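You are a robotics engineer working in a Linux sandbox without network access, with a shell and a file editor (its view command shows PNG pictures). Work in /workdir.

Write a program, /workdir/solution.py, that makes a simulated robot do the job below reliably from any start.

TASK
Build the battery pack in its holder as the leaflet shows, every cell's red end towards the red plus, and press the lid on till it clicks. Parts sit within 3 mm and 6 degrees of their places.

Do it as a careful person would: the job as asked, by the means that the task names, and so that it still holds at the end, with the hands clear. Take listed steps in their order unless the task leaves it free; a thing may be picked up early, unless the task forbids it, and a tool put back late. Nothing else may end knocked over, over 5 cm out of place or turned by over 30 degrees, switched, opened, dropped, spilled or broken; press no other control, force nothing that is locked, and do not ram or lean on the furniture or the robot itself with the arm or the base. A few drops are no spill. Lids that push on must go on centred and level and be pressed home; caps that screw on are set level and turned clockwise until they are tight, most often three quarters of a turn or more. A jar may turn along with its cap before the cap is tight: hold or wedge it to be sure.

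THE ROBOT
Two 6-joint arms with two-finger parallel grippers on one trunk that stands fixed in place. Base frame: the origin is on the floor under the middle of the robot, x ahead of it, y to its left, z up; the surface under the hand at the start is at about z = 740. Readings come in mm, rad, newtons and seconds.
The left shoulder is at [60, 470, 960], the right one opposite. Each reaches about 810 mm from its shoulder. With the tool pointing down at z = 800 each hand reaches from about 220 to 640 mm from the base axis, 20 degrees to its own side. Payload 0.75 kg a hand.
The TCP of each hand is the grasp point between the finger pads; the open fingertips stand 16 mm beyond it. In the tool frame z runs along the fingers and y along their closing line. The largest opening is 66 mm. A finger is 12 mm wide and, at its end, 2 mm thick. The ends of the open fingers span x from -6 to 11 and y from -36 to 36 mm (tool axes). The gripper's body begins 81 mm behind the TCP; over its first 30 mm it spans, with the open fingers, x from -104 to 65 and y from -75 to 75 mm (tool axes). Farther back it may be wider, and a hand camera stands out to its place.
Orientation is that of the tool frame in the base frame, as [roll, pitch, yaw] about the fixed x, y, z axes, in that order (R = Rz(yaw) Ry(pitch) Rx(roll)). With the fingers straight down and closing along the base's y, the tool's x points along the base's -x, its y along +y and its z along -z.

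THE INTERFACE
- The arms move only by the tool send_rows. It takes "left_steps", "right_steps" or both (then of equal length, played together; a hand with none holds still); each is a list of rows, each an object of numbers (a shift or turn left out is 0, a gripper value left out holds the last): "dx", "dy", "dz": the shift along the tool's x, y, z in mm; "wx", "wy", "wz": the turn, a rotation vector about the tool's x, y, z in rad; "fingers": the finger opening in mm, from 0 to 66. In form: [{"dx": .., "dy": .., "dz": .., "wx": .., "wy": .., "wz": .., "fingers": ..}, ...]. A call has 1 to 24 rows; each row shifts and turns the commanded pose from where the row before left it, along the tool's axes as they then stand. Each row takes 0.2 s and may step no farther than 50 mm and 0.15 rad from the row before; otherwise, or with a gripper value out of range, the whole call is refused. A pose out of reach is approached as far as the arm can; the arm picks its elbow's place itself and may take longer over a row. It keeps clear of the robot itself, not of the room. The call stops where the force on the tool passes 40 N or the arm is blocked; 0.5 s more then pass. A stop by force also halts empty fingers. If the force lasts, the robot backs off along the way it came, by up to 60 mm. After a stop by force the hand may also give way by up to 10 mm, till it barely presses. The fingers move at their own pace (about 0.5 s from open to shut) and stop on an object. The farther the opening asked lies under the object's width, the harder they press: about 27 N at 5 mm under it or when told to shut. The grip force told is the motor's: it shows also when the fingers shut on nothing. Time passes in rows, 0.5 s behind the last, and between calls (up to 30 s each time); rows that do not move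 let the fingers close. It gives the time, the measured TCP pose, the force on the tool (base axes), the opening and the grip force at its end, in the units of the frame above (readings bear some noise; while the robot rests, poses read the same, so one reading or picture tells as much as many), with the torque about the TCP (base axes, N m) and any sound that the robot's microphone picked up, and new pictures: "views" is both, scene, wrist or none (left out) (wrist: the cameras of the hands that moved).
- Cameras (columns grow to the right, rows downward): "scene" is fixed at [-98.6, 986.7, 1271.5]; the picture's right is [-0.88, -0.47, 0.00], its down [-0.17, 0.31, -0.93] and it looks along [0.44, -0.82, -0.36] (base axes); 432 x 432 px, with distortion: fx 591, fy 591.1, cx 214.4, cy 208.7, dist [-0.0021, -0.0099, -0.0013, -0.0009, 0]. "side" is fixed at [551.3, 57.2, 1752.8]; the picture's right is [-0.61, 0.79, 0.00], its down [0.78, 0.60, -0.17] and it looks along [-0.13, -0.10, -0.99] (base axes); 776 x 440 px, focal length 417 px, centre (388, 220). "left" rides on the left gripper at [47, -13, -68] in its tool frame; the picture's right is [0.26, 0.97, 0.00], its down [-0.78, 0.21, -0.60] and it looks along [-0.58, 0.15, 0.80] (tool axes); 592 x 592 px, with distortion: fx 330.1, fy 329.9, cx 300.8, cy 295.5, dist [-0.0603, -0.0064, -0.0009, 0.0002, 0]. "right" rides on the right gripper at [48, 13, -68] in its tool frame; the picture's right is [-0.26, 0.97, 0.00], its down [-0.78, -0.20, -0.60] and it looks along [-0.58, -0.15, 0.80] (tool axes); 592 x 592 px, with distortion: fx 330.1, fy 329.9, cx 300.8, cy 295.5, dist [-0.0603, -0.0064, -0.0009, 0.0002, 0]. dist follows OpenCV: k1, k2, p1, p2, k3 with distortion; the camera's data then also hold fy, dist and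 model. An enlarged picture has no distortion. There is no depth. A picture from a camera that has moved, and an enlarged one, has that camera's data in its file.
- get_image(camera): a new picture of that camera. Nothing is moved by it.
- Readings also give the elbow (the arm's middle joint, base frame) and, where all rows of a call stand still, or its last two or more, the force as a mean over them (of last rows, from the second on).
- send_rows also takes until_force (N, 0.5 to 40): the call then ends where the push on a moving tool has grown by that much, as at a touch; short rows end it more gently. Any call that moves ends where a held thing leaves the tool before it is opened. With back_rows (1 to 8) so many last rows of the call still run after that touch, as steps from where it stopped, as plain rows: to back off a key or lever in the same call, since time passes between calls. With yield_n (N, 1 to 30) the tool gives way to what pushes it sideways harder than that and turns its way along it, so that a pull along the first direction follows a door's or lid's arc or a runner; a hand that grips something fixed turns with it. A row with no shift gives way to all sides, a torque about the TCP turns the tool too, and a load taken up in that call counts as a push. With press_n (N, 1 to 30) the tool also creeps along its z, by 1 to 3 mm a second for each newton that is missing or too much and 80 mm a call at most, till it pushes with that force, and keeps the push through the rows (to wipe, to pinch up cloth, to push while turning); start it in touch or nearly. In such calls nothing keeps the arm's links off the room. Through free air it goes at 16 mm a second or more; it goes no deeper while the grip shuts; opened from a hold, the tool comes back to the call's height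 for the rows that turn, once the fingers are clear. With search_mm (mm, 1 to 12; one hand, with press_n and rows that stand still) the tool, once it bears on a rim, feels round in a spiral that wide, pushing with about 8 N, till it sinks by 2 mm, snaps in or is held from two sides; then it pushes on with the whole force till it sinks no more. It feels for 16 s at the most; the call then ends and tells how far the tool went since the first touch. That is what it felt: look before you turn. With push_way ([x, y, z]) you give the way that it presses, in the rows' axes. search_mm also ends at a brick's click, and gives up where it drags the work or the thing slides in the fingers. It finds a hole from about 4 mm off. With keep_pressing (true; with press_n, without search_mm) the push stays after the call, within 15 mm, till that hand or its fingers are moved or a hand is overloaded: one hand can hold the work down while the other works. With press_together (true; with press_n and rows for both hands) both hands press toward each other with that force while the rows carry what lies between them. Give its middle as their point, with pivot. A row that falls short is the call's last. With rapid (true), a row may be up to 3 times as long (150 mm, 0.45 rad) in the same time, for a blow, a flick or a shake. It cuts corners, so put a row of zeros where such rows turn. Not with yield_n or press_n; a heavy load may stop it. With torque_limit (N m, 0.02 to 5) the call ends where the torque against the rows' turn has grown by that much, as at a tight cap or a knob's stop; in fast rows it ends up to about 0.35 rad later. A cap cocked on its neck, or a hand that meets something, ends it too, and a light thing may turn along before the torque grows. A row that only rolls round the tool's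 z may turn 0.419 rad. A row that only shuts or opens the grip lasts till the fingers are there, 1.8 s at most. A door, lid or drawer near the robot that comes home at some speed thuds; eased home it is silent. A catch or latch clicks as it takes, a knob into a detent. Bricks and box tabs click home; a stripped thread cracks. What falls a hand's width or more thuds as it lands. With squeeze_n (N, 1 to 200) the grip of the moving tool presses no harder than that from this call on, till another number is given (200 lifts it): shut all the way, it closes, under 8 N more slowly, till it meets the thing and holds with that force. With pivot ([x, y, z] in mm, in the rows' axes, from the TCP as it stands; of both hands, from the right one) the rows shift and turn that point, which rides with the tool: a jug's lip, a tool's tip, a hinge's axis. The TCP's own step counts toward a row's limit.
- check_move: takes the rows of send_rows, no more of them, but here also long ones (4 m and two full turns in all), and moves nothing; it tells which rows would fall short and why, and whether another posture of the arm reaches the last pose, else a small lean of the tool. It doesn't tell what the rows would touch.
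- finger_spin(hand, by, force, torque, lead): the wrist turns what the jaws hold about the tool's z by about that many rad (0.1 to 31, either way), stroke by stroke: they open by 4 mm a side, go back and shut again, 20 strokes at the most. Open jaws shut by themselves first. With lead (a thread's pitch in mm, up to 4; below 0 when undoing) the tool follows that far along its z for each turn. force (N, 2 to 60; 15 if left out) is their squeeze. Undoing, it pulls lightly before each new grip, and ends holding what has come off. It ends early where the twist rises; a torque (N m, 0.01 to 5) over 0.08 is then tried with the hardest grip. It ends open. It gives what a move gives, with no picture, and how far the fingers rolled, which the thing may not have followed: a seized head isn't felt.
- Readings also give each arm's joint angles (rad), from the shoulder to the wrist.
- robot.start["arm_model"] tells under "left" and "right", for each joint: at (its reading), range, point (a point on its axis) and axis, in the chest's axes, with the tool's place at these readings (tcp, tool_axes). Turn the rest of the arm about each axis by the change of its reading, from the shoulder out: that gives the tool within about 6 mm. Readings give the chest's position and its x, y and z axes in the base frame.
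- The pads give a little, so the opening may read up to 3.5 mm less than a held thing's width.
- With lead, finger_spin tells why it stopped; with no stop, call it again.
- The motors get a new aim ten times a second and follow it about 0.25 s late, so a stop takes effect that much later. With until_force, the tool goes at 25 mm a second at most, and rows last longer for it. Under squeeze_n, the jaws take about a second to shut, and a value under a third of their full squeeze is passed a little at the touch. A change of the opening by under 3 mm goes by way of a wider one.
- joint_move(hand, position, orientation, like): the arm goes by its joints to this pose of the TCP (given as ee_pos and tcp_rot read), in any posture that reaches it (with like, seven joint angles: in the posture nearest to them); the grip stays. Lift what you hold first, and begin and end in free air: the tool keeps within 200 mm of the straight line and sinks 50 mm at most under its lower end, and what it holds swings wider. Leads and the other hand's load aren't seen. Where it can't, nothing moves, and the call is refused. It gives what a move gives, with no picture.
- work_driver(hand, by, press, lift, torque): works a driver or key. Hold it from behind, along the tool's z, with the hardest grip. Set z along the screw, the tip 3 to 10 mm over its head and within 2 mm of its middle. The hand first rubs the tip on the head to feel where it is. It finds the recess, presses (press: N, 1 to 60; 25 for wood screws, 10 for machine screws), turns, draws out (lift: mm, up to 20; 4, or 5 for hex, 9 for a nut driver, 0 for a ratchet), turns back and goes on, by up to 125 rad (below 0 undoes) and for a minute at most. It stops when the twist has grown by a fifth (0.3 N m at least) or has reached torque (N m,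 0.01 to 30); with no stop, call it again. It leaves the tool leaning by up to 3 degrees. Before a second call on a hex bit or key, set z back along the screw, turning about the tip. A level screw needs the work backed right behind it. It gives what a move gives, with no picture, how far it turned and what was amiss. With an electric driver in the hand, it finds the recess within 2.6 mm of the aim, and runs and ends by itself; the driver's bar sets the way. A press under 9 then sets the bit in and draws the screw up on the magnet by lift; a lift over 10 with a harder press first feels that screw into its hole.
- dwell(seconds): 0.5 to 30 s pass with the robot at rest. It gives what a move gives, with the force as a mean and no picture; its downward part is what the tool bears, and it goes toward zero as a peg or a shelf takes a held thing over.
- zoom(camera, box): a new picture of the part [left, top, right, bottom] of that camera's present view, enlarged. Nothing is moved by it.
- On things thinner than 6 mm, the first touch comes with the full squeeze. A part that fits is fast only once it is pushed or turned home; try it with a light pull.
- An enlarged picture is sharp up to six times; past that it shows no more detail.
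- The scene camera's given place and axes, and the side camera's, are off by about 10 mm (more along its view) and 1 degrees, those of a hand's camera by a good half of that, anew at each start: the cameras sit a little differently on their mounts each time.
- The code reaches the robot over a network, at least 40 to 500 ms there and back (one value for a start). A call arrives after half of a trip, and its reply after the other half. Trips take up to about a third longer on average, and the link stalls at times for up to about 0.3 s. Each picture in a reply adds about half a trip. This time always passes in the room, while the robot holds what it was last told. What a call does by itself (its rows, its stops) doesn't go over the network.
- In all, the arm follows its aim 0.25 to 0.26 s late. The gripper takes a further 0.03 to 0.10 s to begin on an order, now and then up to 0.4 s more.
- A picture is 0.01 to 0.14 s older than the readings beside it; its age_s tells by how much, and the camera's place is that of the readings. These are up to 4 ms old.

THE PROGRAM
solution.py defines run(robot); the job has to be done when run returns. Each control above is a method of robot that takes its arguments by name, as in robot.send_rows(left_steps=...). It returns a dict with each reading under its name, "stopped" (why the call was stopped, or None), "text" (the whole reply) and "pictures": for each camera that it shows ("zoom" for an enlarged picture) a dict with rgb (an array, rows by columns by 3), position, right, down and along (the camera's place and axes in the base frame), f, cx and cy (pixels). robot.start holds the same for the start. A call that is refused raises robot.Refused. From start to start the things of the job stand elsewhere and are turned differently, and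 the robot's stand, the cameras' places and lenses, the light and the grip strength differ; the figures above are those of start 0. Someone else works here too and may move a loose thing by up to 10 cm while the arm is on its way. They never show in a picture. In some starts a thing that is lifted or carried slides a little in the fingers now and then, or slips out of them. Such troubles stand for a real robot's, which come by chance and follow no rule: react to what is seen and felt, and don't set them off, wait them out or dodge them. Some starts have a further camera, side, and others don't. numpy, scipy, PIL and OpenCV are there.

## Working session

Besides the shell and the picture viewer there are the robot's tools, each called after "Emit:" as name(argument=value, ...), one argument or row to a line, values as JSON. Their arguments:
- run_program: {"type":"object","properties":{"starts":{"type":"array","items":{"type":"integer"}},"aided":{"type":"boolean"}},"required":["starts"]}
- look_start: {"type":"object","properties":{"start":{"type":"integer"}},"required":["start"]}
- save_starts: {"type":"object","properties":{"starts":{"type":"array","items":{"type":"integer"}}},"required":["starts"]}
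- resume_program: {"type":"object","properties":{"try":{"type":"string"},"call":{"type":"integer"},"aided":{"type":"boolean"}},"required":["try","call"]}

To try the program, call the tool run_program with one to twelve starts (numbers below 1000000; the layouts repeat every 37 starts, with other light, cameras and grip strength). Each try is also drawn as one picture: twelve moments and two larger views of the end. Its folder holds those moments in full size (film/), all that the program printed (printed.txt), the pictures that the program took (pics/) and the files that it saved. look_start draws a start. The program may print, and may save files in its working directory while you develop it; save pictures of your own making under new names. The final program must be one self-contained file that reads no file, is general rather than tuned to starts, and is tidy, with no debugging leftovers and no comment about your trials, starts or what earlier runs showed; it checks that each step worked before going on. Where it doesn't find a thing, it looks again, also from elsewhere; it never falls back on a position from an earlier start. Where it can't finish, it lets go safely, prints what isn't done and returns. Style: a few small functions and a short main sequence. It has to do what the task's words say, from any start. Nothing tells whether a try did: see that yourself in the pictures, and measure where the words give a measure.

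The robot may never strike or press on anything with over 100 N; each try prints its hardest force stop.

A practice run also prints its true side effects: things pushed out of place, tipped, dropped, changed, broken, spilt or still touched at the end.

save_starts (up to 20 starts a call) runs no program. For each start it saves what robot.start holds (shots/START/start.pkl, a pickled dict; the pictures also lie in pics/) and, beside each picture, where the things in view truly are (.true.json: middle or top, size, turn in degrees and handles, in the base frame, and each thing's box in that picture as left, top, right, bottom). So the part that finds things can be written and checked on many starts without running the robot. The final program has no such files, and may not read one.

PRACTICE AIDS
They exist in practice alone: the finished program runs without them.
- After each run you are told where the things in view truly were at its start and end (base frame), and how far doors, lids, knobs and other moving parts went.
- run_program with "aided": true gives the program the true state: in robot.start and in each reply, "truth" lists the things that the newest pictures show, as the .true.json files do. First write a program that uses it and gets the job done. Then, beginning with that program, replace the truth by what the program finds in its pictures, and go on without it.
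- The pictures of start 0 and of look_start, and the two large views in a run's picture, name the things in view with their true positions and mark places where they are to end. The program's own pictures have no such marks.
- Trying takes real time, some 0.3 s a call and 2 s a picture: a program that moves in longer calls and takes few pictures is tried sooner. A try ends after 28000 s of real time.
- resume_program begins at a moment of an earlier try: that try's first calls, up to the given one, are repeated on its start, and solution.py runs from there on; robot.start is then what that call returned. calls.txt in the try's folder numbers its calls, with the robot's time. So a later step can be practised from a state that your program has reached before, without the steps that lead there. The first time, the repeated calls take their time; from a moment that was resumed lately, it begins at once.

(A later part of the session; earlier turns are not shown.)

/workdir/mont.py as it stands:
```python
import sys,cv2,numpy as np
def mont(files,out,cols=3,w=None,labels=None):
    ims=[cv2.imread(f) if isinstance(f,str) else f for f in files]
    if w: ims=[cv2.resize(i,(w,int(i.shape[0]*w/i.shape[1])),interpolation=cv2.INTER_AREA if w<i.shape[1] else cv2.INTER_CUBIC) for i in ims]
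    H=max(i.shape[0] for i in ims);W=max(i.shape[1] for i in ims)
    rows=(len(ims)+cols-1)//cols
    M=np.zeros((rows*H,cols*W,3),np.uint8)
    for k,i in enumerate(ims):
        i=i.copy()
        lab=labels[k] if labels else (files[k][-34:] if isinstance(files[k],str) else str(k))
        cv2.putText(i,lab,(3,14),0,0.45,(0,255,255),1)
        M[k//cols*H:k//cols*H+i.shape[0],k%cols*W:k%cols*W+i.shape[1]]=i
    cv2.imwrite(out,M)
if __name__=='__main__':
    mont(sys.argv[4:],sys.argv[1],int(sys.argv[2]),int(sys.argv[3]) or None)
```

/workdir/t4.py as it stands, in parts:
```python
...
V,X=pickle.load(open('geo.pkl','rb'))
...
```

```bash
cd /workdir && ls && cat mk.sh && wc -l src/*.py
```

```text
cal1.py
dev.py
e1.py
ex.py
geo.pkl
geo.py
gfit.py
kin.py
lay.pkl
lay.py
mk.sh
mont.py
old
orth.py
pics
runs
sec.py
shots
solution.py
src
start0
t.py
t2.py
t3.py
t4.py
t5.py
t6.py
t7.py
tmp
top.py
tri.py
cat kin.py ex.py $1 > solution.py
   84 src/a_math.py
  134 src/b_shapes.py
  223 src/c_sight.py
   76 src/d_world.py
   69 src/e_kin.py
  586 total
```

```bash
cd /workdir && cat src/a_math.py src/b_shapes.py
```

```text
"""Builds the battery pack: shell, plates, electronics, cells and lid.

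The hand cameras match the known shapes of the parts against their pictures.
One Kalman filter holds where the parts are and how far the arms read wrong.
A planner chooses hand, grip and lean, and puts a part down on the way where
no single grip reaches both ends. Units are mm, rad and newtons.
"""
import itertools

import cv2
import numpy as np
from scipy.ndimage import map_coordinates
from scipy.spatial import ConvexHull
from scipy.spatial.transform import Rotation

TABLE = 740.0
DEG = np.pi / 180


class Trouble(Exception):
    """A step that could not be done."""


# ---------------------------------------------------------------- poses

def spin(axis, angle):
    """Rotation matrices about the x, y or z axis (0, 1, 2)."""
    i, j = (axis + 1) % 3, (axis + 2) % 3
    turn = np.zeros(np.shape(angle) + (3, 3))
    turn[..., axis, axis] = 1
    turn[..., i, i] = turn[..., j, j] = np.cos(angle)
    turn[..., j, i] = np.sin(angle)
    turn[..., i, j] = -np.sin(angle)
    return turn


def rigid(turn, place):
    frame = np.zeros(np.shape(turn)[:-2] + (4, 4))
    frame[..., :3, :3], frame[..., :3, 3], frame[..., 3, 3] = turn, place, 1
    return frame


def pose(x=0, y=0, z=0, yaw=0.0, pitch=0.0, roll=0.0):
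    return rigid(spin(2, yaw) @ spin(1, pitch) @ spin(0, roll), (x, y, z))


def nudge(twist):
    """The pose of a shift and a rotation vector."""
    return rigid(Rotation.from_rotvec(twist[3:]).as_matrix(), twist[:3])


def between(start, end):
    """The shift and rotation vector from one pose to another, in the first one's axes."""
    step = inverse(start) @ end
    return np.r_[step[:3, 3], Rotation.from_matrix(step[:3, :3]).as_rotvec()]


def inverse(frame):
    back = frame[:3, :3].T
    return rigid(back, -back @ frame[:3, 3])


def carry(frame, points):
    return points @ frame[:3, :3].T + frame[:3, 3]


def adjoint(frame):
    turn, out = frame[:3, :3], np.zeros((6, 6))
    out[:3, :3] = out[3:, 3:] = turn
    out[:3, 3:] = np.cross(frame[:3, 3], turn.T).T
    return out


def heading(frame):
    return np.arctan2(frame[1, 0], frame[0, 0])


def length(vectors):
    return np.linalg.norm(vectors, axis=-1)


def raised(frame, height):
    return pose(z=height) @ frame


# ---------------------------------------------------------------- shapes

def rectangle(x0, x1, y0, y1, z):
    return np.array([[x0, y0, z], [x1, y0, z], [x1, y1, z], [x0, y1, z]], float)


def block(x0, x1, y0, y1, z0, z1):
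    return np.r_[rectangle(x0, x1, y0, y1, z0), rectangle(x0, x1, y0, y1, z1)]


def ring(x, y, z, radius, sides=12):
    angle = np.arange(sides) * 2 * np.pi / sides
    return np.c_[x + radius * np.cos(angle), y + radius * np.sin(angle), np.full(sides, z)]


def barrel(*rings):
    """Corners of a round body along x, from its (x, radius) pairs."""
    return np.concatenate([ring(0, 0, x, radius, 24)[:, [2, 0, 1]] for x, radius in rings])


def cross(x, y, z, arm, half):
    quarter = np.array([[arm, -half, 0], [arm, half, 0], [half, half, 0]])
    return np.concatenate([quarter @ spin(2, k * np.pi / 2).T for k in range(4)]) + (x, y, z)


def sides(loop, keep=slice(None)):
    """The edges of a flat loop that runs anticlockwise as seen from outside."""
    normal = np.cross(loop, np.roll(loop, -1, 0)).sum(0)
    normals = np.broadcast_to(normal / length(normal), loop.shape)
    return np.stack([loop, np.roll(loop, -1, 0), normals], 1)[keep]


class Shape:
    """Convex solids, with the look that their outlines and edges have on the inside.

    A patch (length, width, height, look) is what stands out from above, and
    marks (points, look) tell one end from the other.
    """

    def __init__(self, solids, outlines=(), edges=(), patch=None, marks=None):
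        self.solids, self.outlines, self.edges = solids, outlines, edges
        self.patch, self.marks = patch, marks
        self.faces = [np.unique(ConvexHull(s).equations.round(5), axis=0) for s in solids]
        corners = np.concatenate(solids)
        self.low, self.high = corners.min(0), corners.max(0)


PITCH, LANE, RADIUS = 69.3, 22.28, 9.1
BASE, FLOOR, RIB, WALL = 6.0, 2.5, 11.6, 12.5
LID_TOP, BAR_TOP = 15.5, 24.5
TIP = np.array([3.3, 0, 16])
ALONG, ACROSS = [0, 2], [1, 3]


def holder_shape():
    rims = [(-108, 108, -53.5, -47.9), (-108, 25.5, 47.9, 53.5), (67, 108, 47.9, 53.5),
            (-116.2, -110.6, -48, 48), (110.6, 116.2, -48, 48)]
    edges = [(sides(rectangle(-132, 132, -62.6, 62.6, BASE), ALONG), "pale"),
             (sides(rectangle(-140.3, 140.3, -54, 54, BASE), ACROSS), "pale"),
             (sides(cross(128.25, 0, BASE + .6, 8.1, 2.1)), "red"),
             (sides(rectangle(-130.35, -126.15, -8.1, 8.1, BASE + .6)), "dark")]
    edges += [(sides(ring(x, y, BASE + 1.6, 3.55)), "blue") for x in (-129.3, 129.3) for y in (-50, 50)]
    edges += [(sides(rectangle(*rim, BASE + 6.1), ALONG if k < 3 else ACROSS), "light")
              for k, rim in enumerate(rims)]
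    solids = [block(-140.3, 140.3, -62.6, 62.6, 0, BASE)] + [block(*rim, BASE, BASE + 6.1) for rim in rims]
    return Shape(solids, [], edges, (280, 125, BASE, "beige"), (ring(128.25, 0, BASE, 1), "red"))


def shell_shape():
    ribs = [(x - 31.7, x + 31.7, y - .6, y + .6, RIB) for x in (-PITCH, 0, PITCH) for y in (-LANE, 0)]
    walls = [(-105, 105, *y, WALL) for y in ((-44.9, -43.7), (21.5, 23.15), (43.7, 44.9))]
    ends = [(x - .4, x + .4, -44, 44, WALL) for x in (-106.8, 106.8)]
    stops = [(x - .6, x + .6, 24, 43, 10.5) for x in (-97.5, 17.2, 29.1, 63.45, 76.3, 100.6)]
    clamps = [(x - 4.1, x + 4.1, *y, 10.5) for x in (-88.7, 8.2) for y in ((24, 31), (35.9, 43))]
    cheeks = [(78, 99, *y, 10.5) for y in ((24, 26.8), (39.9, 43))]
    pluses = [(24.15 + x, y, FLOOR + .1) for x in (-PITCH, 0, PITCH) for y in LANE * np.arange(-1.5, 1)]
    edges = [(sides(rectangle(*top), keep), "light")
             for tops, keep in ((ribs + walls, ALONG), (stops + clamps, ACROSS),
                                (clamps[::2] + cheeks[:1], [2]), (clamps[1::2] + cheeks[1:], [0]))
             for top in tops]
    edges += [(sides(cross(*plus, 4.1, 1.1)), "red") for plus in pluses]
    solids = [block(-107.4, 107.4, -45.5, 45.5, 0, FLOOR), block(26.5, 65, 45.5, 52.5, 0, 5)]
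    for x0, x1, y0, y1, z in ribs + walls + ends + stops + clamps + cheeks:
        solids.append(np.r_[rectangle(x0, x1, y0, y1, z),
                            block(x0 - .7, x1 + .7, y0 - .7, y1 + .7, FLOOR, z - 1.5)])
    outline = np.r_[block(-107.6, 107.6, -45.7, 45.7, 0, WALL - 2), rectangle(-107.1, 107.1, -44.9, 44.9, WALL)]
    return Shape(solids, [(outline, "dark")], edges, (215, 91, 8, "dark"), (np.array(pluses), "red"))


def plate_shape():
    edges = [(sides(rectangle(-28, 28, -1, 1, 9), ALONG), "light"),
             (sides(rectangle(28, 31, -1.5, 1.5, 9), [0, 1, 2]), "light"),
             (sides(rectangle(-31, -28, -1.5, 1.5, 9), [0, 2, 3]), "light")]
    return Shape([block(-31, 31, -1, 1, -9, 9)], [], edges, (62, 2, 9, "light"))


def brick_shape(long, wide, high, look):
    body = block(-long / 2, long / 2, -wide / 2, wide / 2, -high / 2, high / 2)
    return Shape([body], [], [(sides(body[4:]), look)], (long, wide, high / 2, look))


def cell_shape():
    green = barrel((-32.5, RADIUS - .7), (-31.7, RADIUS), (20.6, RADIUS))
    red = barrel((20.6, RADIUS), (31.7, RADIUS), (32.5, RADIUS - .7))
    cap = np.array([[x, y, 8] for x in (24, 26, 28) for y in (-4, 0, 4)])
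    return Shape([barrel((-32.4, RADIUS - .1), (32.4, RADIUS - .1))], [(green, "green"), (red, "red")],
                 [], (65, 18, 0, "vivid"), (cap, "red"))


def lid_shape():
    body, bar = block(-110.6, 110.6, -48.3, 48.3, 0, LID_TOP), block(-70, 70, -7, 7, LID_TOP, BAR_TOP)
    label = np.array([[x, y, LID_TOP] for x in range(-75, 75, 2) for y in range(-38, -17, 3)])
    return Shape([body, bar], [(body, "dark")], [(sides(bar[4:]), "light")],
                 (222, 98, 9, "dark"), (label, "light"))


def finger_section(side, rise):
    """The corners of a finger so far above its tip, with the hand shut."""
    return np.array([[x, side * y, TIP[2] - rise] for x in (-1.7 - .35 * rise, 8.5 + .2 * rise)
                     for y in (.096 * rise, 1.77 + .443 * rise)])


def finger_shape(side):
    wedge = np.r_[finger_section(side, 0), finger_section(side, 55)]
    root = np.r_[wedge[4:], [[x, side * y, z] for x, z in ((-26, -80), (34, -80), (34, -52)) for y in (5, 40)]]
    return Shape([wedge, root], [(wedge, "dark")])


SHAPES = {"holder": holder_shape(), "shell": shell_shape(), "plate": plate_shape(),
          "board": brick_shape(110, 3, 18, "green"), "connector": brick_shape(30, 18, 18, "blue"),
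          "cutout": brick_shape(20, 10, 17, "white"), "cell": cell_shape(), "lid": lid_shape(),
          "finger+": finger_shape(1), "finger-": finger_shape(-1)}
```

```bash
cd /workdir && cat src/c_sight.py
```

```text
# ---------------------------------------------------------------- pictures

class Picture:
    """A hand camera's picture with its lens; points are in the camera's own axes."""

    def __init__(self, data):
        self.rgb = cv2.GaussianBlur(data["rgb"].astype("f4"), (0, 0), .6)
        self.focal = np.array([data["f"], data.get("fy", data["f"])])
        self.centre = np.array([data["cx"], data["cy"]])
        self.lens = data.get("dist", np.zeros(5))
        self.size = np.array(self.rgb.shape[1::-1])

    def pixels(self, points):
        x, y = np.moveaxis(points[..., :2] / np.maximum(points[..., 2:], 1), -1, 0)
        k1, k2, p1, p2, k3 = self.lens
        r2 = np.minimum(x * x + y * y, 2.2)
        gain = 1 + r2 * (k1 + r2 * (k2 + r2 * k3))
        bent = np.stack([x * gain + 2 * p1 * x * y + p2 * (r2 + 2 * x * x),
                         y * gain + 2 * p2 * x * y + p1 * (r2 + 2 * y * y)], -1)
        return self.centre + self.focal * bent

    def shows(self, pixels, border=4):
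        return ((pixels > border) & (pixels < self.size - border)).all(-1)

    def colours(self, pixels):
        flat = pixels.reshape(len(pixels), -1, 2).astype("f4")
        found = cv2.remap(self.rgb, flat, None, cv2.INTER_LINEAR, borderMode=cv2.BORDER_REPLICATE)
        return found.reshape(pixels.shape[:-1] + (3,))


def quality(rgb, look):
    """How much a colour has of a look; a step of 1 is a plain edge."""
    total = rgb.sum(-1) + 40
    red, green, blue = np.moveaxis(rgb, -1, 0) / total
    if look in ("light", "dark"):
        return np.log(total) * (5 if look == "light" else -5)
    if look == "beige":
        return 14 * (blue - red) - 5 * np.log(.8 * np.median(total) / total).clip(0)
    if look == "vivid":
        return 14 * np.maximum(green - red, red - green - .25).clip(-.03, .15)
    if look == "white":
        return 5 * np.log(rgb[..., 2] + 15)
    return 15 * {"red": red - green, "green": green - red, "blue": blue - red, "pale": blue - red}[look]


def visible_edges(shape, place):
    """(start, end, look) of the edges that face a camera; the inside is to their left."""
    eye = inverse(place)[:3, 3]
    for edges, look in shape.edges:
        towards = eye - edges[:, 0]
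        for start, end, _ in edges[(towards * edges[:, 2]).sum(1) > .12 * length(towards)]:
            yield start, end, look
    for corners, look in shape.outlines:
        seen = carry(place, corners)
        if seen[:, 2].min() > 5:
            hull = corners[ConvexHull(seen[:, :2] / seen[:, 2:]).vertices[::-1]]
            for start, end in zip(hull, np.roll(hull, -1, 0)):
                yield start, end, look


def hidden(points, shape, place, margin):
    """Which points, given in camera axes, lie behind a shape."""
    back = inverse(place)
    eye, rays = back[:3, 3], points @ back[:3, :3].T
    behind = np.zeros(len(points), bool)
    for faces in shape.faces:
        slope = rays @ faces[:, :3].T + 1e-9
        meet = (margin - faces[:, 3] - faces[:, :3] @ eye) / slope
        enter = np.where(slope < 0, meet, 0).max(1)
        behind |= enter < np.where(slope > 0, meet, 1).min(1).clip(None, 1)
    return behind


class Strokes:
    """Short pieces of a shape's edges, with the colour steps found across each of them."""

    def __init__(self, picture, shape, place, covers, spread):
        pieces, looks = [np.zeros((0, 2, 3))], []
        step = max(5.0, length(place[:3, 3]) / 30)
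        for start, end, look in visible_edges(shape, place):
            stops = np.linspace(start, end, int(length(end - start) / step) + 2)
            pieces.append(np.stack([stops[:-1], stops[1:]], 1))
            looks += [look] * (len(stops) - 1)
        pieces = np.concatenate(pieces)
        seen = carry(place, pieces)
        ends = picture.pixels(seen)
        keep = picture.shows(ends).all(1) & (length(ends[:, 1] - ends[:, 0]) > 1.5)
        keep &= ~hidden(seen.mean(1), shape, place, -.3)
        for other, other_place, margin in covers:
            keep &= ~hidden(seen.reshape(-1, 3), other, other_place, margin).reshape(-1, 2).any(1)
        self.points, self.looks, ends = pieces[keep].mean(1), np.array(looks)[keep], ends[keep]
        self.span = ends[:, 1] - ends[:, 0]
        self.size = length(self.span).clip(None, 12) / 12
        self.inward = self.span[:, ::-1] * (1, -1) / length(self.span)[:, None]
        self.middle = picture.pixels(carry(place, self.points))
        moved = [picture.pixels(carry(place @ nudge(twist), self.points)) for twist in 1e-5 * np.eye(6)]
        self.slopes = ((moved - self.middle) * self.inward).sum(-1).T / 1e-5
        if len(self.points):
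            doubt = np.sqrt(((self.slopes @ spread) * self.slopes).sum(1))
            self.find_steps(picture, np.clip(2.5 * np.quantile(doubt, .9) + 3, 4, 30))

    def find_steps(self, picture, reach, count=5):
        offsets = np.arange(-int(reach) - 2, int(reach) + 2.1, .5)
        line = self.middle[:, None] + np.linspace(-.35, .35, 5)[:, None] * self.span[:, None]
        grid = line[:, :, None] + offsets[:, None] * self.inward[:, None, None]
        profile = picture.colours(grid).mean(1)
        slope = length(np.gradient(profile, axis=1))
        before, here, after = slope[:, 2:-4], slope[:, 3:-3], slope[:, 4:-2]
        peak = (here > before) & (here >= after)
        where = offsets[3:-3] + .25 * (after - before) / np.maximum(2 * here - before - after, 1e-6)
        inner, outer = profile[:, 6:], profile[:, :-6]
        step = .3 * np.tanh(10 * length(inner - outer) / (length(inner + outer) + 40))
        for look in set(self.looks):
            rows = self.looks == look
            wanted = np.tanh(quality(inner[rows], look) - quality(outer[rows], look))
            step[rows] = np.maximum(step[rows], wanted)
        power = step * peak
        best = np.argsort(-power, axis=1)[:, :count]
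        self.steps, self.power = (np.take_along_axis(a, best, 1) for a in (where * peak, power))

    def pull(self, shifts, blur):
        """Where each stroke is drawn to, and how hard, when it stands at these shifts."""
        draw = self.power * np.exp(-.5 * ((self.steps - shifts[..., None]) / blur) ** 2) + 1e-9
        sharp = draw ** 2
        return (sharp * self.steps).sum(-1) / sharp.sum(-1), draw.max(-1)

    def settle(self, centre, spread, tries):
        """The twist that lays the strokes on colour steps best, from many beginnings."""
        root = np.linalg.cholesky(spread + 1e-12 * np.eye(6))
        slopes, base = self.slopes @ root, self.slopes @ centre
        guess = np.random.default_rng(0).normal(size=(tries, 6)) * (np.arange(tries) > 0)[:, None]
        shifts = (base + guess @ slopes.T) * (tries > 1)
        for blur in (3, 2.2, 1.6, 1.2, 1, .8, .8) if tries > 1 else (1, .8, .8):
            target, draw = self.pull(shifts, blur)
            weighted = (draw * self.size / blur ** 2)[..., None] * slopes
            system = np.eye(6) + weighted.transpose(0, 2, 1) @ slopes
            guess = np.linalg.solve(system, weighted.transpose(0, 2, 1) @ (target - base)[..., None])[..., 0]
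            shifts = base + guess @ slopes.T
        score = self.pull(shifts, .8)[1] @ self.size - .15 * (guess ** 2).sum(1)
        return centre + root @ guess[score.argmax()]


class Sighting:
    """A shape matched to a picture: its place in camera axes, and how well it is known."""

    def __init__(self, picture, shape, place, spread, covers):
        expected, window, self.support, self.amount = place, spread, 0.0, 0.0
        for tries in (120, 1, 1):
            self.place = place
            strokes = Strokes(picture, shape, place, covers, window)
            if strokes.size.sum() < 1.5:
                return
            twist = strokes.settle(between(place, expected), spread, tries)
            place, window = place @ nudge(twist), 0 * spread
        target, draw = strokes.pull(strokes.slopes @ twist, .8)
        self.amount = strokes.size.sum()
        self.support = draw @ strokes.size / self.amount
        weighted = (draw * strokes.size / .8 ** 2)[:, None] * strokes.slopes
        self.firmness, self.drive = weighted.T @ strokes.slopes, weighted.T @ target
        self.strokes, self.twist = strokes, twist


def right_way_round(picture, shape, place):
    """From -1 to 1: whether a shape's marks show where they should, not at the other end."""
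    points, look = shape.marks
    here, there = (picture.pixels(carry(place, points * flip)) for flip in ((1, 1, 1), (-1, -1, 1)))
    both = picture.shows(here) & picture.shows(there)
    if not both.any():
        return 0.0
    ours, theirs = (quality(picture.colours(p[None, both]), look).mean() for p in (here, there))
    return np.tanh(2 * (ours - theirs))


def plan_view(picture, camera, centre, reach, grain, covers):
    """A level square around a point as seen from above, and where it is really in view."""
    steps = np.arange(-int(reach / grain), int(reach / grain) + 1) * grain
    x, y = np.meshgrid(steps, steps)
    points = carry(inverse(camera), np.stack([x, y, 0 * x], -1) + centre)
    pixels = picture.pixels(points)
    coarse = points[::4, ::4]
    covered = np.zeros(coarse.shape[:2], bool)
    for shape, place, margin in covers:
        covered |= hidden(coarse.reshape(-1, 3), shape, place, margin).reshape(covered.shape)
    free = cv2.resize((~covered).astype("u1"), x.shape, interpolation=cv2.INTER_NEAREST) > 0
    return picture.colours(pixels), free & picture.shows(pixels) & (points[..., 2] > 30)


def patches(picture, camera, patch, centre, reach, covers, count):
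    """Level poses, the best first, where a rectangle of this look stands out near a point."""
    long, wide, height, look = patch
    grain = max(1, wide / 30)
    rgb, free = plan_view(picture, camera, np.add(centre, (0, 0, height)), reach + long / 2, grain, covers)
    if free.sum() < 2 * long * wide / grain ** 2:
        return []
    values = np.zeros(free.shape, "f4")
    values[free] = quality(rgb[free], look)
    values[free] -= np.median(values[free])
    third, width, strip = (2 * int(v / grain / 2) + 1 for v in (long / 3, wide, max(3, wide / 4)))
    aside, beyond = (width + strip) // 2 + 1, (3 * third + strip) // 2 + 2
    middle, hits = (len(free) - 1) / 2, []
    for yaw in np.linspace(0, np.pi, int(np.pi * long / max(4.5, wide / 2)), endpoint=False):
        turn = cv2.getRotationMatrix2D((middle, middle), yaw / DEG, 1)
        turned = cv2.warpAffine(values, turn, free.shape)
        inside, flank, end = (cv2.blur(turned, size) for size in ((third, width), (third, strip), (strip, width)))
        flanks = np.roll(flank, aside, 0), np.roll(flank, -aside, 0)
        inside -= .25 * (flanks[0] + flanks[1]) + .5 * np.maximum(*flanks)
        score = np.minimum(inside, np.minimum(np.roll(inside, third, 1), np.roll(inside, -third, 1)))
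        end -= .5 * (np.roll(flank, aside, 0) + np.roll(flank, -aside, 0))
        score += .3 * inside - .3 * np.maximum(np.roll(end, beyond, 1), np.roll(end, -beyond, 1)).clip(0)
        for _ in range(count):
            _, best, _, (column, row) = cv2.minMaxLoc(score)
            cv2.rectangle(score, (column - 2 * third, row - aside), (column + 2 * third, row + aside), -9, -1)
            shift = spin(2, yaw) @ ((column - middle) * grain, (row - middle) * grain, 0)
            if best > .3 and length(shift) < reach:
                hits.append((best, pose(*(centre + shift), yaw)))
    kept = []
    for _, hit in sorted(hits, key=lambda hit: -hit[0]):
        apart = [abs(carry(inverse(other), hit[:3, 3])[:2]) / (long, max(wide, 12)) for other in kept]
        if len(kept) < count and all(gap.max() > .6 for gap in apart):
            kept.append(hit)
    return kept
```

```bash
cd /workdir && cat src/d_world.py src/e_kin.py dev.py
```

```text
# ---------------------------------------------------------------- the filter

def spread_of(x, y, z, roll, pitch, yaw):
    """A covariance from deviations in mm and degrees."""
    return np.diag([x, y, z, roll * DEG, pitch * DEG, yaw * DEG]) ** 2


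class World:
    """A Kalman filter over the small errors of all frames, six numbers for each."""

    def __init__(self):
        self.frames, self.things, self.spread = [], [], np.zeros((0, 0))

    def add(self, frame):
        self.frames.append(frame)
        self.spread = np.pad(self.spread, (0, 6))
        return slice(len(self.spread) - 6, len(self.spread))

    def link(self, camera, thing):
        """How the errors move a thing, in its own axes, as a camera sees it."""
        return adjoint(inverse(thing.place())) @ (thing.motion() - camera.motion())

    def doubt(self, camera, thing):
        link = self.link(camera, thing)
        return link @ self.spread @ link.T

    def learn(self, camera, thing, sighting):
        done = np.zeros(len(self.spread))
        for _ in range(3):
            link = self.link(camera, thing)
            miss = between(sighting.place, inverse(camera.place()) @ thing.place()) - link @ done
            shared = self.spread @ link.T
            gain = shared @ np.linalg.inv(np.eye(6) + sighting.firmness @ link @ shared)
            change = gain @ (sighting.drive - sighting.firmness @ miss) - done
            for frame in self.frames:
                frame.adjust(change[frame.slot])
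            done += change
        self.spread -= gain @ sighting.firmness @ shared.T
        self.spread = (self.spread + self.spread.T) / 2


class Frame:
    """A pose that rides on another frame, or on the ground where it has no parent."""

    def __init__(self, world, parent=None, local=None, spread=0.0):
        self.world, self.slot = world, world.add(self)
        self.put(parent, local, spread)

    def put(self, parent, local, spread):
        self.parent, self.local = parent, np.eye(4) if local is None else local
        self.world.spread[self.slot] = self.world.spread[:, self.slot] = 0
        self.loosen(spread)

    def loosen(self, spread):
        self.world.spread[self.slot, self.slot] += spread

    def adjust(self, twist):
        self.local = self.local @ nudge(twist)

    def place(self):
        return self.parent.place() @ self.local if self.parent else self.local

    def motion(self):
        """The twist, in base axes, that each error of the filter gives this frame."""
        motion = self.parent.motion() if self.parent else np.zeros((6, len(self.world.spread)))
        motion[:, self.slot] = adjoint(self.place())
        return motion


class Thing(Frame):
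    def __init__(self, world, kind):
        super().__init__(world)
        self.kind, self.shape, self.known = kind, SHAPES[kind], False
        world.things.append(self)


# ---------------------------------------------------------------- the arms' build

SIDES = {"left": -1, "right": 1}
UPPER, FORE, HAND = np.array([59.5, 0, 300]), 300.0, 199.7
LOWEST = np.array([-1.6, -1.6, .5, -2.7, .25, -2.95])
HIGHEST = np.array([1.6, 1.15, 2.8, 2.7, 2.1, 2.95])


def shoulder(side):
    return np.array([60, -470.0 * side, 960])


def chain(side, joints):
    """The tool's pose, and each joint's twist in base axes."""
    turn, place, twists = np.eye(3), shoulder(side), []
    links = (0 * UPPER, UPPER, (0, 0, FORE), 0 * UPPER, 0 * UPPER, (0, 0, HAND))
    for angle, axis, link in zip(joints, (2, 1, 1, 2, 1, 2), links):
        sense = side if axis == 2 else 1
        twists.append((place, sense * turn[:, axis]))
        turn = turn @ spin(axis, sense * angle)
        place = place + turn @ link
    points, axes = np.array(twists).transpose(1, 0, 2)
    return rigid(turn, place), np.c_[np.cross(points, axes), axes].T


def joints_for(side, tools):
    """Joint angles, elbow up, for tool poses; the elbow is straight where they are too far."""
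    wrist = tools[..., :3, 3] - HAND * tools[..., :3, 2] - shoulder(side)
    upper, kink = length(UPPER), np.arctan2(UPPER[0], UPPER[2])
    bend = np.arccos(np.clip((length(wrist) ** 2 - upper ** 2 - FORE ** 2) / (2 * upper * FORE), -1, 1))
    swing = np.arctan2(wrist[..., 1], wrist[..., 0])
    lift = (np.arctan2(length(wrist[..., :2]), wrist[..., 2]) - kink
            - np.arctan2(FORE * np.sin(bend), upper + FORE * np.cos(bend)))
    rest = np.swapaxes(spin(2, swing) @ spin(1, lift + bend + kink), -1, -2) @ tools[..., :3, :3]
    return np.stack([side * swing, lift, bend + kink,
                     side * np.arctan2(rest[..., 1, 2], rest[..., 0, 2]),
                     np.arccos(np.clip(rest[..., 2, 2], -1, 1)),
                     side * np.arctan2(rest[..., 2, 1], -rest[..., 2, 0])], -1)


def read_tool(reply, name):
    return rigid(Rotation.from_euler("xyz", reply[name + "_tcp_rot"]).as_matrix(), reply[name + "_ee_pos"])


def read_mount(reply, name):
    data = reply["pictures"][name]
    axes = Rotation.from_matrix(np.array([data["right"], data["down"], data["along"]]).T)
    return inverse(read_tool(reply, name)) @ rigid(axes.as_matrix(), data["position"])


class Joints(Frame):
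    """The chain of an arm; its six errors are the offsets of the joint readings."""

    def __init__(self, world, side):
        super().__init__(world, spread=.04 ** 2 * np.eye(6))
        self.side, self.read, self.offset = side, np.zeros(6), np.zeros(6)

    def adjust(self, twist):
        self.offset = self.offset + twist

    def place(self):
        return chain(self.side, self.read + self.offset)[0]

    def motion(self):
        motion = np.zeros((6, len(self.world.spread)))
        motion[:, self.slot] = chain(self.side, self.read + self.offset)[1]
        return motion

import glob,pickle,sys,time
for f in sorted(glob.glob('/workdir/src/*.py')): exec(compile(open(f).read(),f,'exec'))
from mont import mont
np.set_printoptions(precision=2,suppress=True,linewidth=170)
def draw(pic,S,s=2,gain=1.3,crop=True,pad=25):
    im=cv2.resize(np.clip(pic.rgb[...,::-1]*gain,0,255).astype('u1'),None,fx=s,fy=s,interpolation=cv2.INTER_CUBIC);B=[]
    for g in S:
        if g is None or not hasattr(g,'strokes'): continue
        k=g.strokes;sh=k.slopes@g.twist;t,d=k.pull(sh,.8)
        for m,sp,n,h,w in zip(k.middle,k.span,k.inward,sh,d):
            a,b=[(((m+n*h+e*sp)+.5)*s-.5)*8 for e in(-.3,.3)];B.append(a/8)
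            cv2.line(im,tuple(int(x) for x in a),tuple(int(x) for x in b),(0,255,0) if w>.5 else (0,255,255) if w>.2 else (0,0,255),1,cv2.LINE_AA,3)
    if crop and B:
        lo=np.maximum(np.min(B,0)-pad*s,0).astype(int);hi=(np.max(B,0)+pad*s).astype(int);im=im[lo[1]:hi[1],lo[0]:hi[0]]
    return im
```

```bash
cd /workdir && cat kin.py ex.py mont.py t7.py t4.py; ls runs; ls shots/0 shots/0/pics
```

```text
import numpy as np, cv2, pickle
from scipy.spatial.transform import Rotation as Rot
def rx(a): c,s=np.cos(a),np.sin(a);return np.array([[1,0,0],[0,c,-s],[0,s,c]])
def ry(a): c,s=np.cos(a),np.sin(a);return np.array([[c,0,s],[0,1,0],[-s,0,c]])
def rz(a): c,s=np.cos(a),np.sin(a);return np.array([[c,-s,0],[s,c,0],[0,0,1]])
SG={'left':-1,'right':1}
def fk(h,q):
    s=SG[h];R=rz(s*q[0])@ry(q[1]);p=np.array([60,-470*s,960])+R@[59.5,0,300]
    R=R@ry(q[2]);p=p+R@[0,0,300];R=R@rz(s*q[3])@ry(q[4])@rz(s*q[5])
    return p+R@[0,0,199.7],R
def ik(h,p,R,near=None):
    s=SG[h];w=p-R@[0,0,199.7]-[60,-470*s,960];d=np.linalg.norm(w);a=np.hypot(59.5,300);o=np.arctan2(59.5,300)
    if d>a+300-0.01: return None
    e=np.arccos((d*d-a*a-300**2)/(2*a*300))
    q1=np.arctan2(w[1],w[0]);q2=np.arctan2(np.hypot(w[0],w[1]),w[2])-np.arctan2(300*np.sin(e),a+300*np.cos(e))-o
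    q3=e+o;M=(rz(q1)@ry(q2+q3)).T@R
    return np.array([s*q1,q2,q3,s*np.arctan2(M[1,2],M[0,2]),np.arccos(M[2,2]),s*np.arctan2(M[2,1],-M[2,0])])
D0=np.diag([-1.,1,-1])
def ori(yaw=0,pitch=0,roll=0): return rz(np.radians(yaw))@rx(np.radians(roll))@ry(np.radians(pitch))@D0
def rv(R): return Rot.from_matrix(R).as_rotvec()
def vr(v): return Rot.from_rotvec(v).as_matrix()
def rpose(r,h): return np.array(r[h+'_ee_pos']),Rot.from_euler('xyz',r[h+'_tcp_rot']).as_matrix()
def rq(r,h): return np.array(r[h+'_joint angles'])[[0,1,3,4,5,6]]
class Ex:
    def __init__(s,robot):
        s.robot=robot;s.r=robot.start;s.q={h:rq(s.r,h) for h in SG};s.log=[]
    def rows(s,h,qs,fingers=None):
        out=[];p0,R0=fk(h,s.q[h])
        for q in qs:
            p,R=fk(h,q);d=R0.T@(p-p0);w=rv(R0.T@R);p0,R0=p,R
            out.append(dict(zip(('dx','dy','dz','wx','wy','wz'),map(float,[*d,*w]))))
            if fingers is not None: out[-1]['fingers']=fingers
        s.q[h]=qs[-1];return out
    def goq(s,h,q,views='none',fingers=None,still=0,**kw):
        q0=s.q[h];n=1
        while True:
            qs=[q0+(q-q0)*k/n for k in range(n+1)];P=[fk(h,x) for x in qs]
            if all(np.linalg.norm(a[0]-b[0])<45 and np.linalg.norm(rv(a[1].T@b[1]))<0.145 for a,b in zip(P,P[1:])):break
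            n+=1
        rows=s.rows(h,qs[1:]+[q]*still,fingers)
        while rows:
            s.r=s.robot.send_rows(**{h+'_steps':rows[:24]},views=views if len(rows)<=24 else 'none',**kw);rows=rows[24:]
        s.log.append(dict(h=h,q0=q0,q=q,n=n,r=s.r))
        if s.r['stopped']: print(s.r['stopped'])
        return s.r
    def go(s,h,p,R,**kw): return s.goq(h,ik(h,np.array(p,float),R),**kw)
    def zoom(s,c,box):
        r=s.robot.zoom(camera=c,box=[float(b) for b in box]);s.log.append(dict(h=c,zoom=box,r=r));return r
    def px(s,pic,P):
        d=np.array(P)-pic['position'];z=d@pic['along']
        return np.array([pic['cx']+pic['f']*(d@pic['right'])/z,pic['cy']+pic['f']*(d@pic['down'])/z])
    def save(s): pickle.dump((s.robot.start,s.log),open('log.pkl','wb'))
import sys,cv2,numpy as np
def mont(files,out,cols=3,w=None,labels=None):
    ims=[cv2.imread(f) if isinstance(f,str) else f for f in files]
    if w: ims=[cv2.resize(i,(w,int(i.shape[0]*w/i.shape[1])),interpolation=cv2.INTER_AREA if w<i.shape[1] else cv2.INTER_CUBIC) for i in ims]
    H=max(i.shape[0] for i in ims);W=max(i.shape[1] for i in ims)
    rows=(len(ims)+cols-1)//cols
    M=np.zeros((rows*H,cols*W,3),np.uint8)
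    for k,i in enumerate(ims):
        i=i.copy()
        lab=labels[k] if labels else (files[k][-34:] if isinstance(files[k],str) else str(k))
        cv2.putText(i,lab,(3,14),0,0.45,(0,255,255),1)
        M[k//cols*H:k//cols*H+i.shape[0],k%cols*W:k%cols*W+i.shape[1]]=i
    cv2.imwrite(out,M)
if __name__=='__main__':
    mont(sys.argv[4:],sys.argv[1],int(sys.argv[2]),int(sys.argv[3]) or None)
from t4 import *
A=[]
for kind,z,I,n in(('holder',740,(18,21,0,24),2),('shell',740,(0,9,13,74),2),('lid',740,(51,53),2),('plate',755,(27,31,35),6),('board',755,(27,31,35),2),('connector',749,(27,39,0),3),('cutout',748.5,(45,9,0,17),3),('cell',755,(78,81,84),9)):
  for i in I:
    v=V[i];pic=Picture(v['p']);C=cam(v);t=time.time();sh=SHAPES[kind]
    c=C[:3,3]+C[:3,2]*(z-C[2,3])/C[2,2]*.7;c[2]=z
    H=patches(pic,C,sh.patch,c,250,cov(v),n);t1=time.time()-t;out=[];G=[]
    for h in H:
        b=None
        for f in((0,np.pi) if sh.marks else (0,)):
            s=2+sh.patch[0]/50
            g=Sighting(pic,sh,inverse(C)@h@pose(yaw=f),spread_of(s,s,2,.7,.7,3 if sh.patch[0]>50 else 8),cov(v));g.w=right_way_round(pic,sh,g.place) if sh.marks else 0
            if b is None or g.support+.3*g.w>b.support+.3*b.w:b=g
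        P=C@b.place;out.append(f'({P[0,3]:.0f},{P[1,3]:.0f},{P[2,3]:.0f},{heading(P)/DEG:.0f}) {b.support:.2f}/{b.amount:.0f}/{b.w:.1f}');G.append(b)
    print(kind,i,f'{t1:.1f} {time.time()-t:.1f}s',*out)
from dev import *
V,X=pickle.load(open('geo.pkl','rb'))
def cam(v): p=v['pic'];return rigid(np.array([p['right'],p['down'],p['along']]).T,p['position'])
def cov(v):
    T=inverse(cam(v))@rigid(v['tool'][1],v['tool'][0]);return [(SHAPES['finger'+c],T@pose(y=s*v['op']/2),1.5) for c,s in(('+',1),('-',-1))]
if __name__=='__main__':
  A=[]
  for kind,P,I,sp in(('shell',pose(322,24,740,-91.9*DEG),(0,9,13,17,11,6),(2,2,2,1,1,1)),('holder',pose(458,38.3,740,-90.5*DEG),(18,21,24,19,20,25),(2,2,2,1,1,1))):
    for i in I:
        v=V[i];pic=Picture(v['p']);t=time.time();g=Sighting(pic,SHAPES[kind],inverse(cam(v))@P,spread_of(*sp),cov(v))
        print(kind,i,round(g.support,2),round(g.amount),between(P,cam(v)@g.place)/[1,1,1,DEG,DEG,DEG],round(time.time()-t,2));A.append(draw(pic,[g],1 if v['z'] else 2,1.6 if kind=='shell' else 1.1)[:600,:700])
  mont(A,'tmp/m.png',3)
002_start1
004_start1
005_start1
006_start30
007_start0
008_start10
008_start19
008_start21
009_start10
010_start10
011_start21
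shots/0:
pics
start.pkl

shots/0/pics:
000_left.json
000_left.png
000_left.true.json
000_right.json
000_right.png
000_right.true.json
000_scene.json
000_scene.png
000_scene.true.json
000_side.json
000_side.png
000_side.true.json
```

View /workdir/start0/pics/000_side.png

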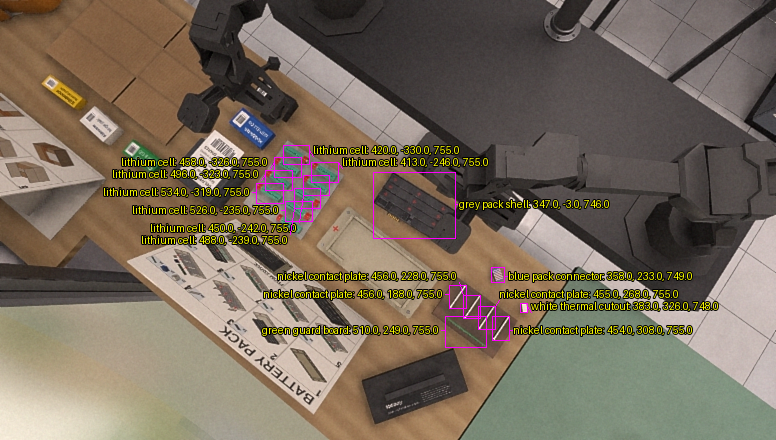

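View /workdir/start0/pics/000_left.png

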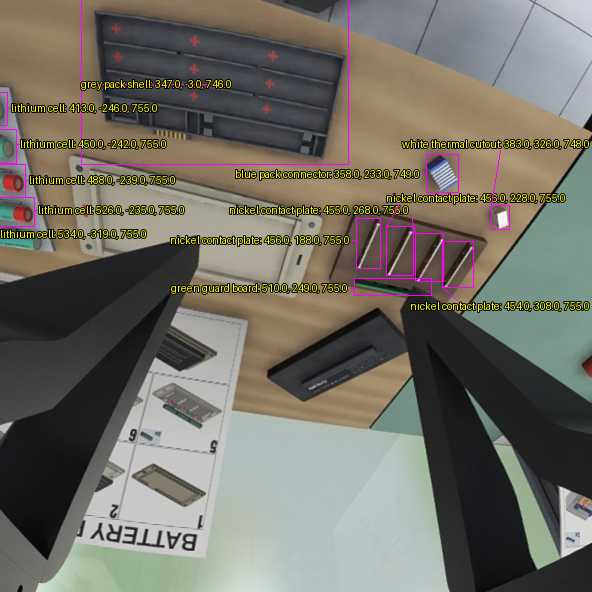

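```bash
cd /workdir && python -c "
from t4 import *
A=[cv2.cvtColor(np.clip(V[i]['p']['rgb']*1.4,0,255).astype('u1'),cv2.COLOR_RGB2BGR) for i in (0,9,13,27,51,78)]
mont(A,'tmp/m.png',3,500)
print(V[0]['p'].keys())
"
```

```text
dict_keys(['position', 'right', 'down', 'along', 'f', 'cx', 'cy', 'fy', 'dist', 'model', 'age_s', 'rgb'])
```

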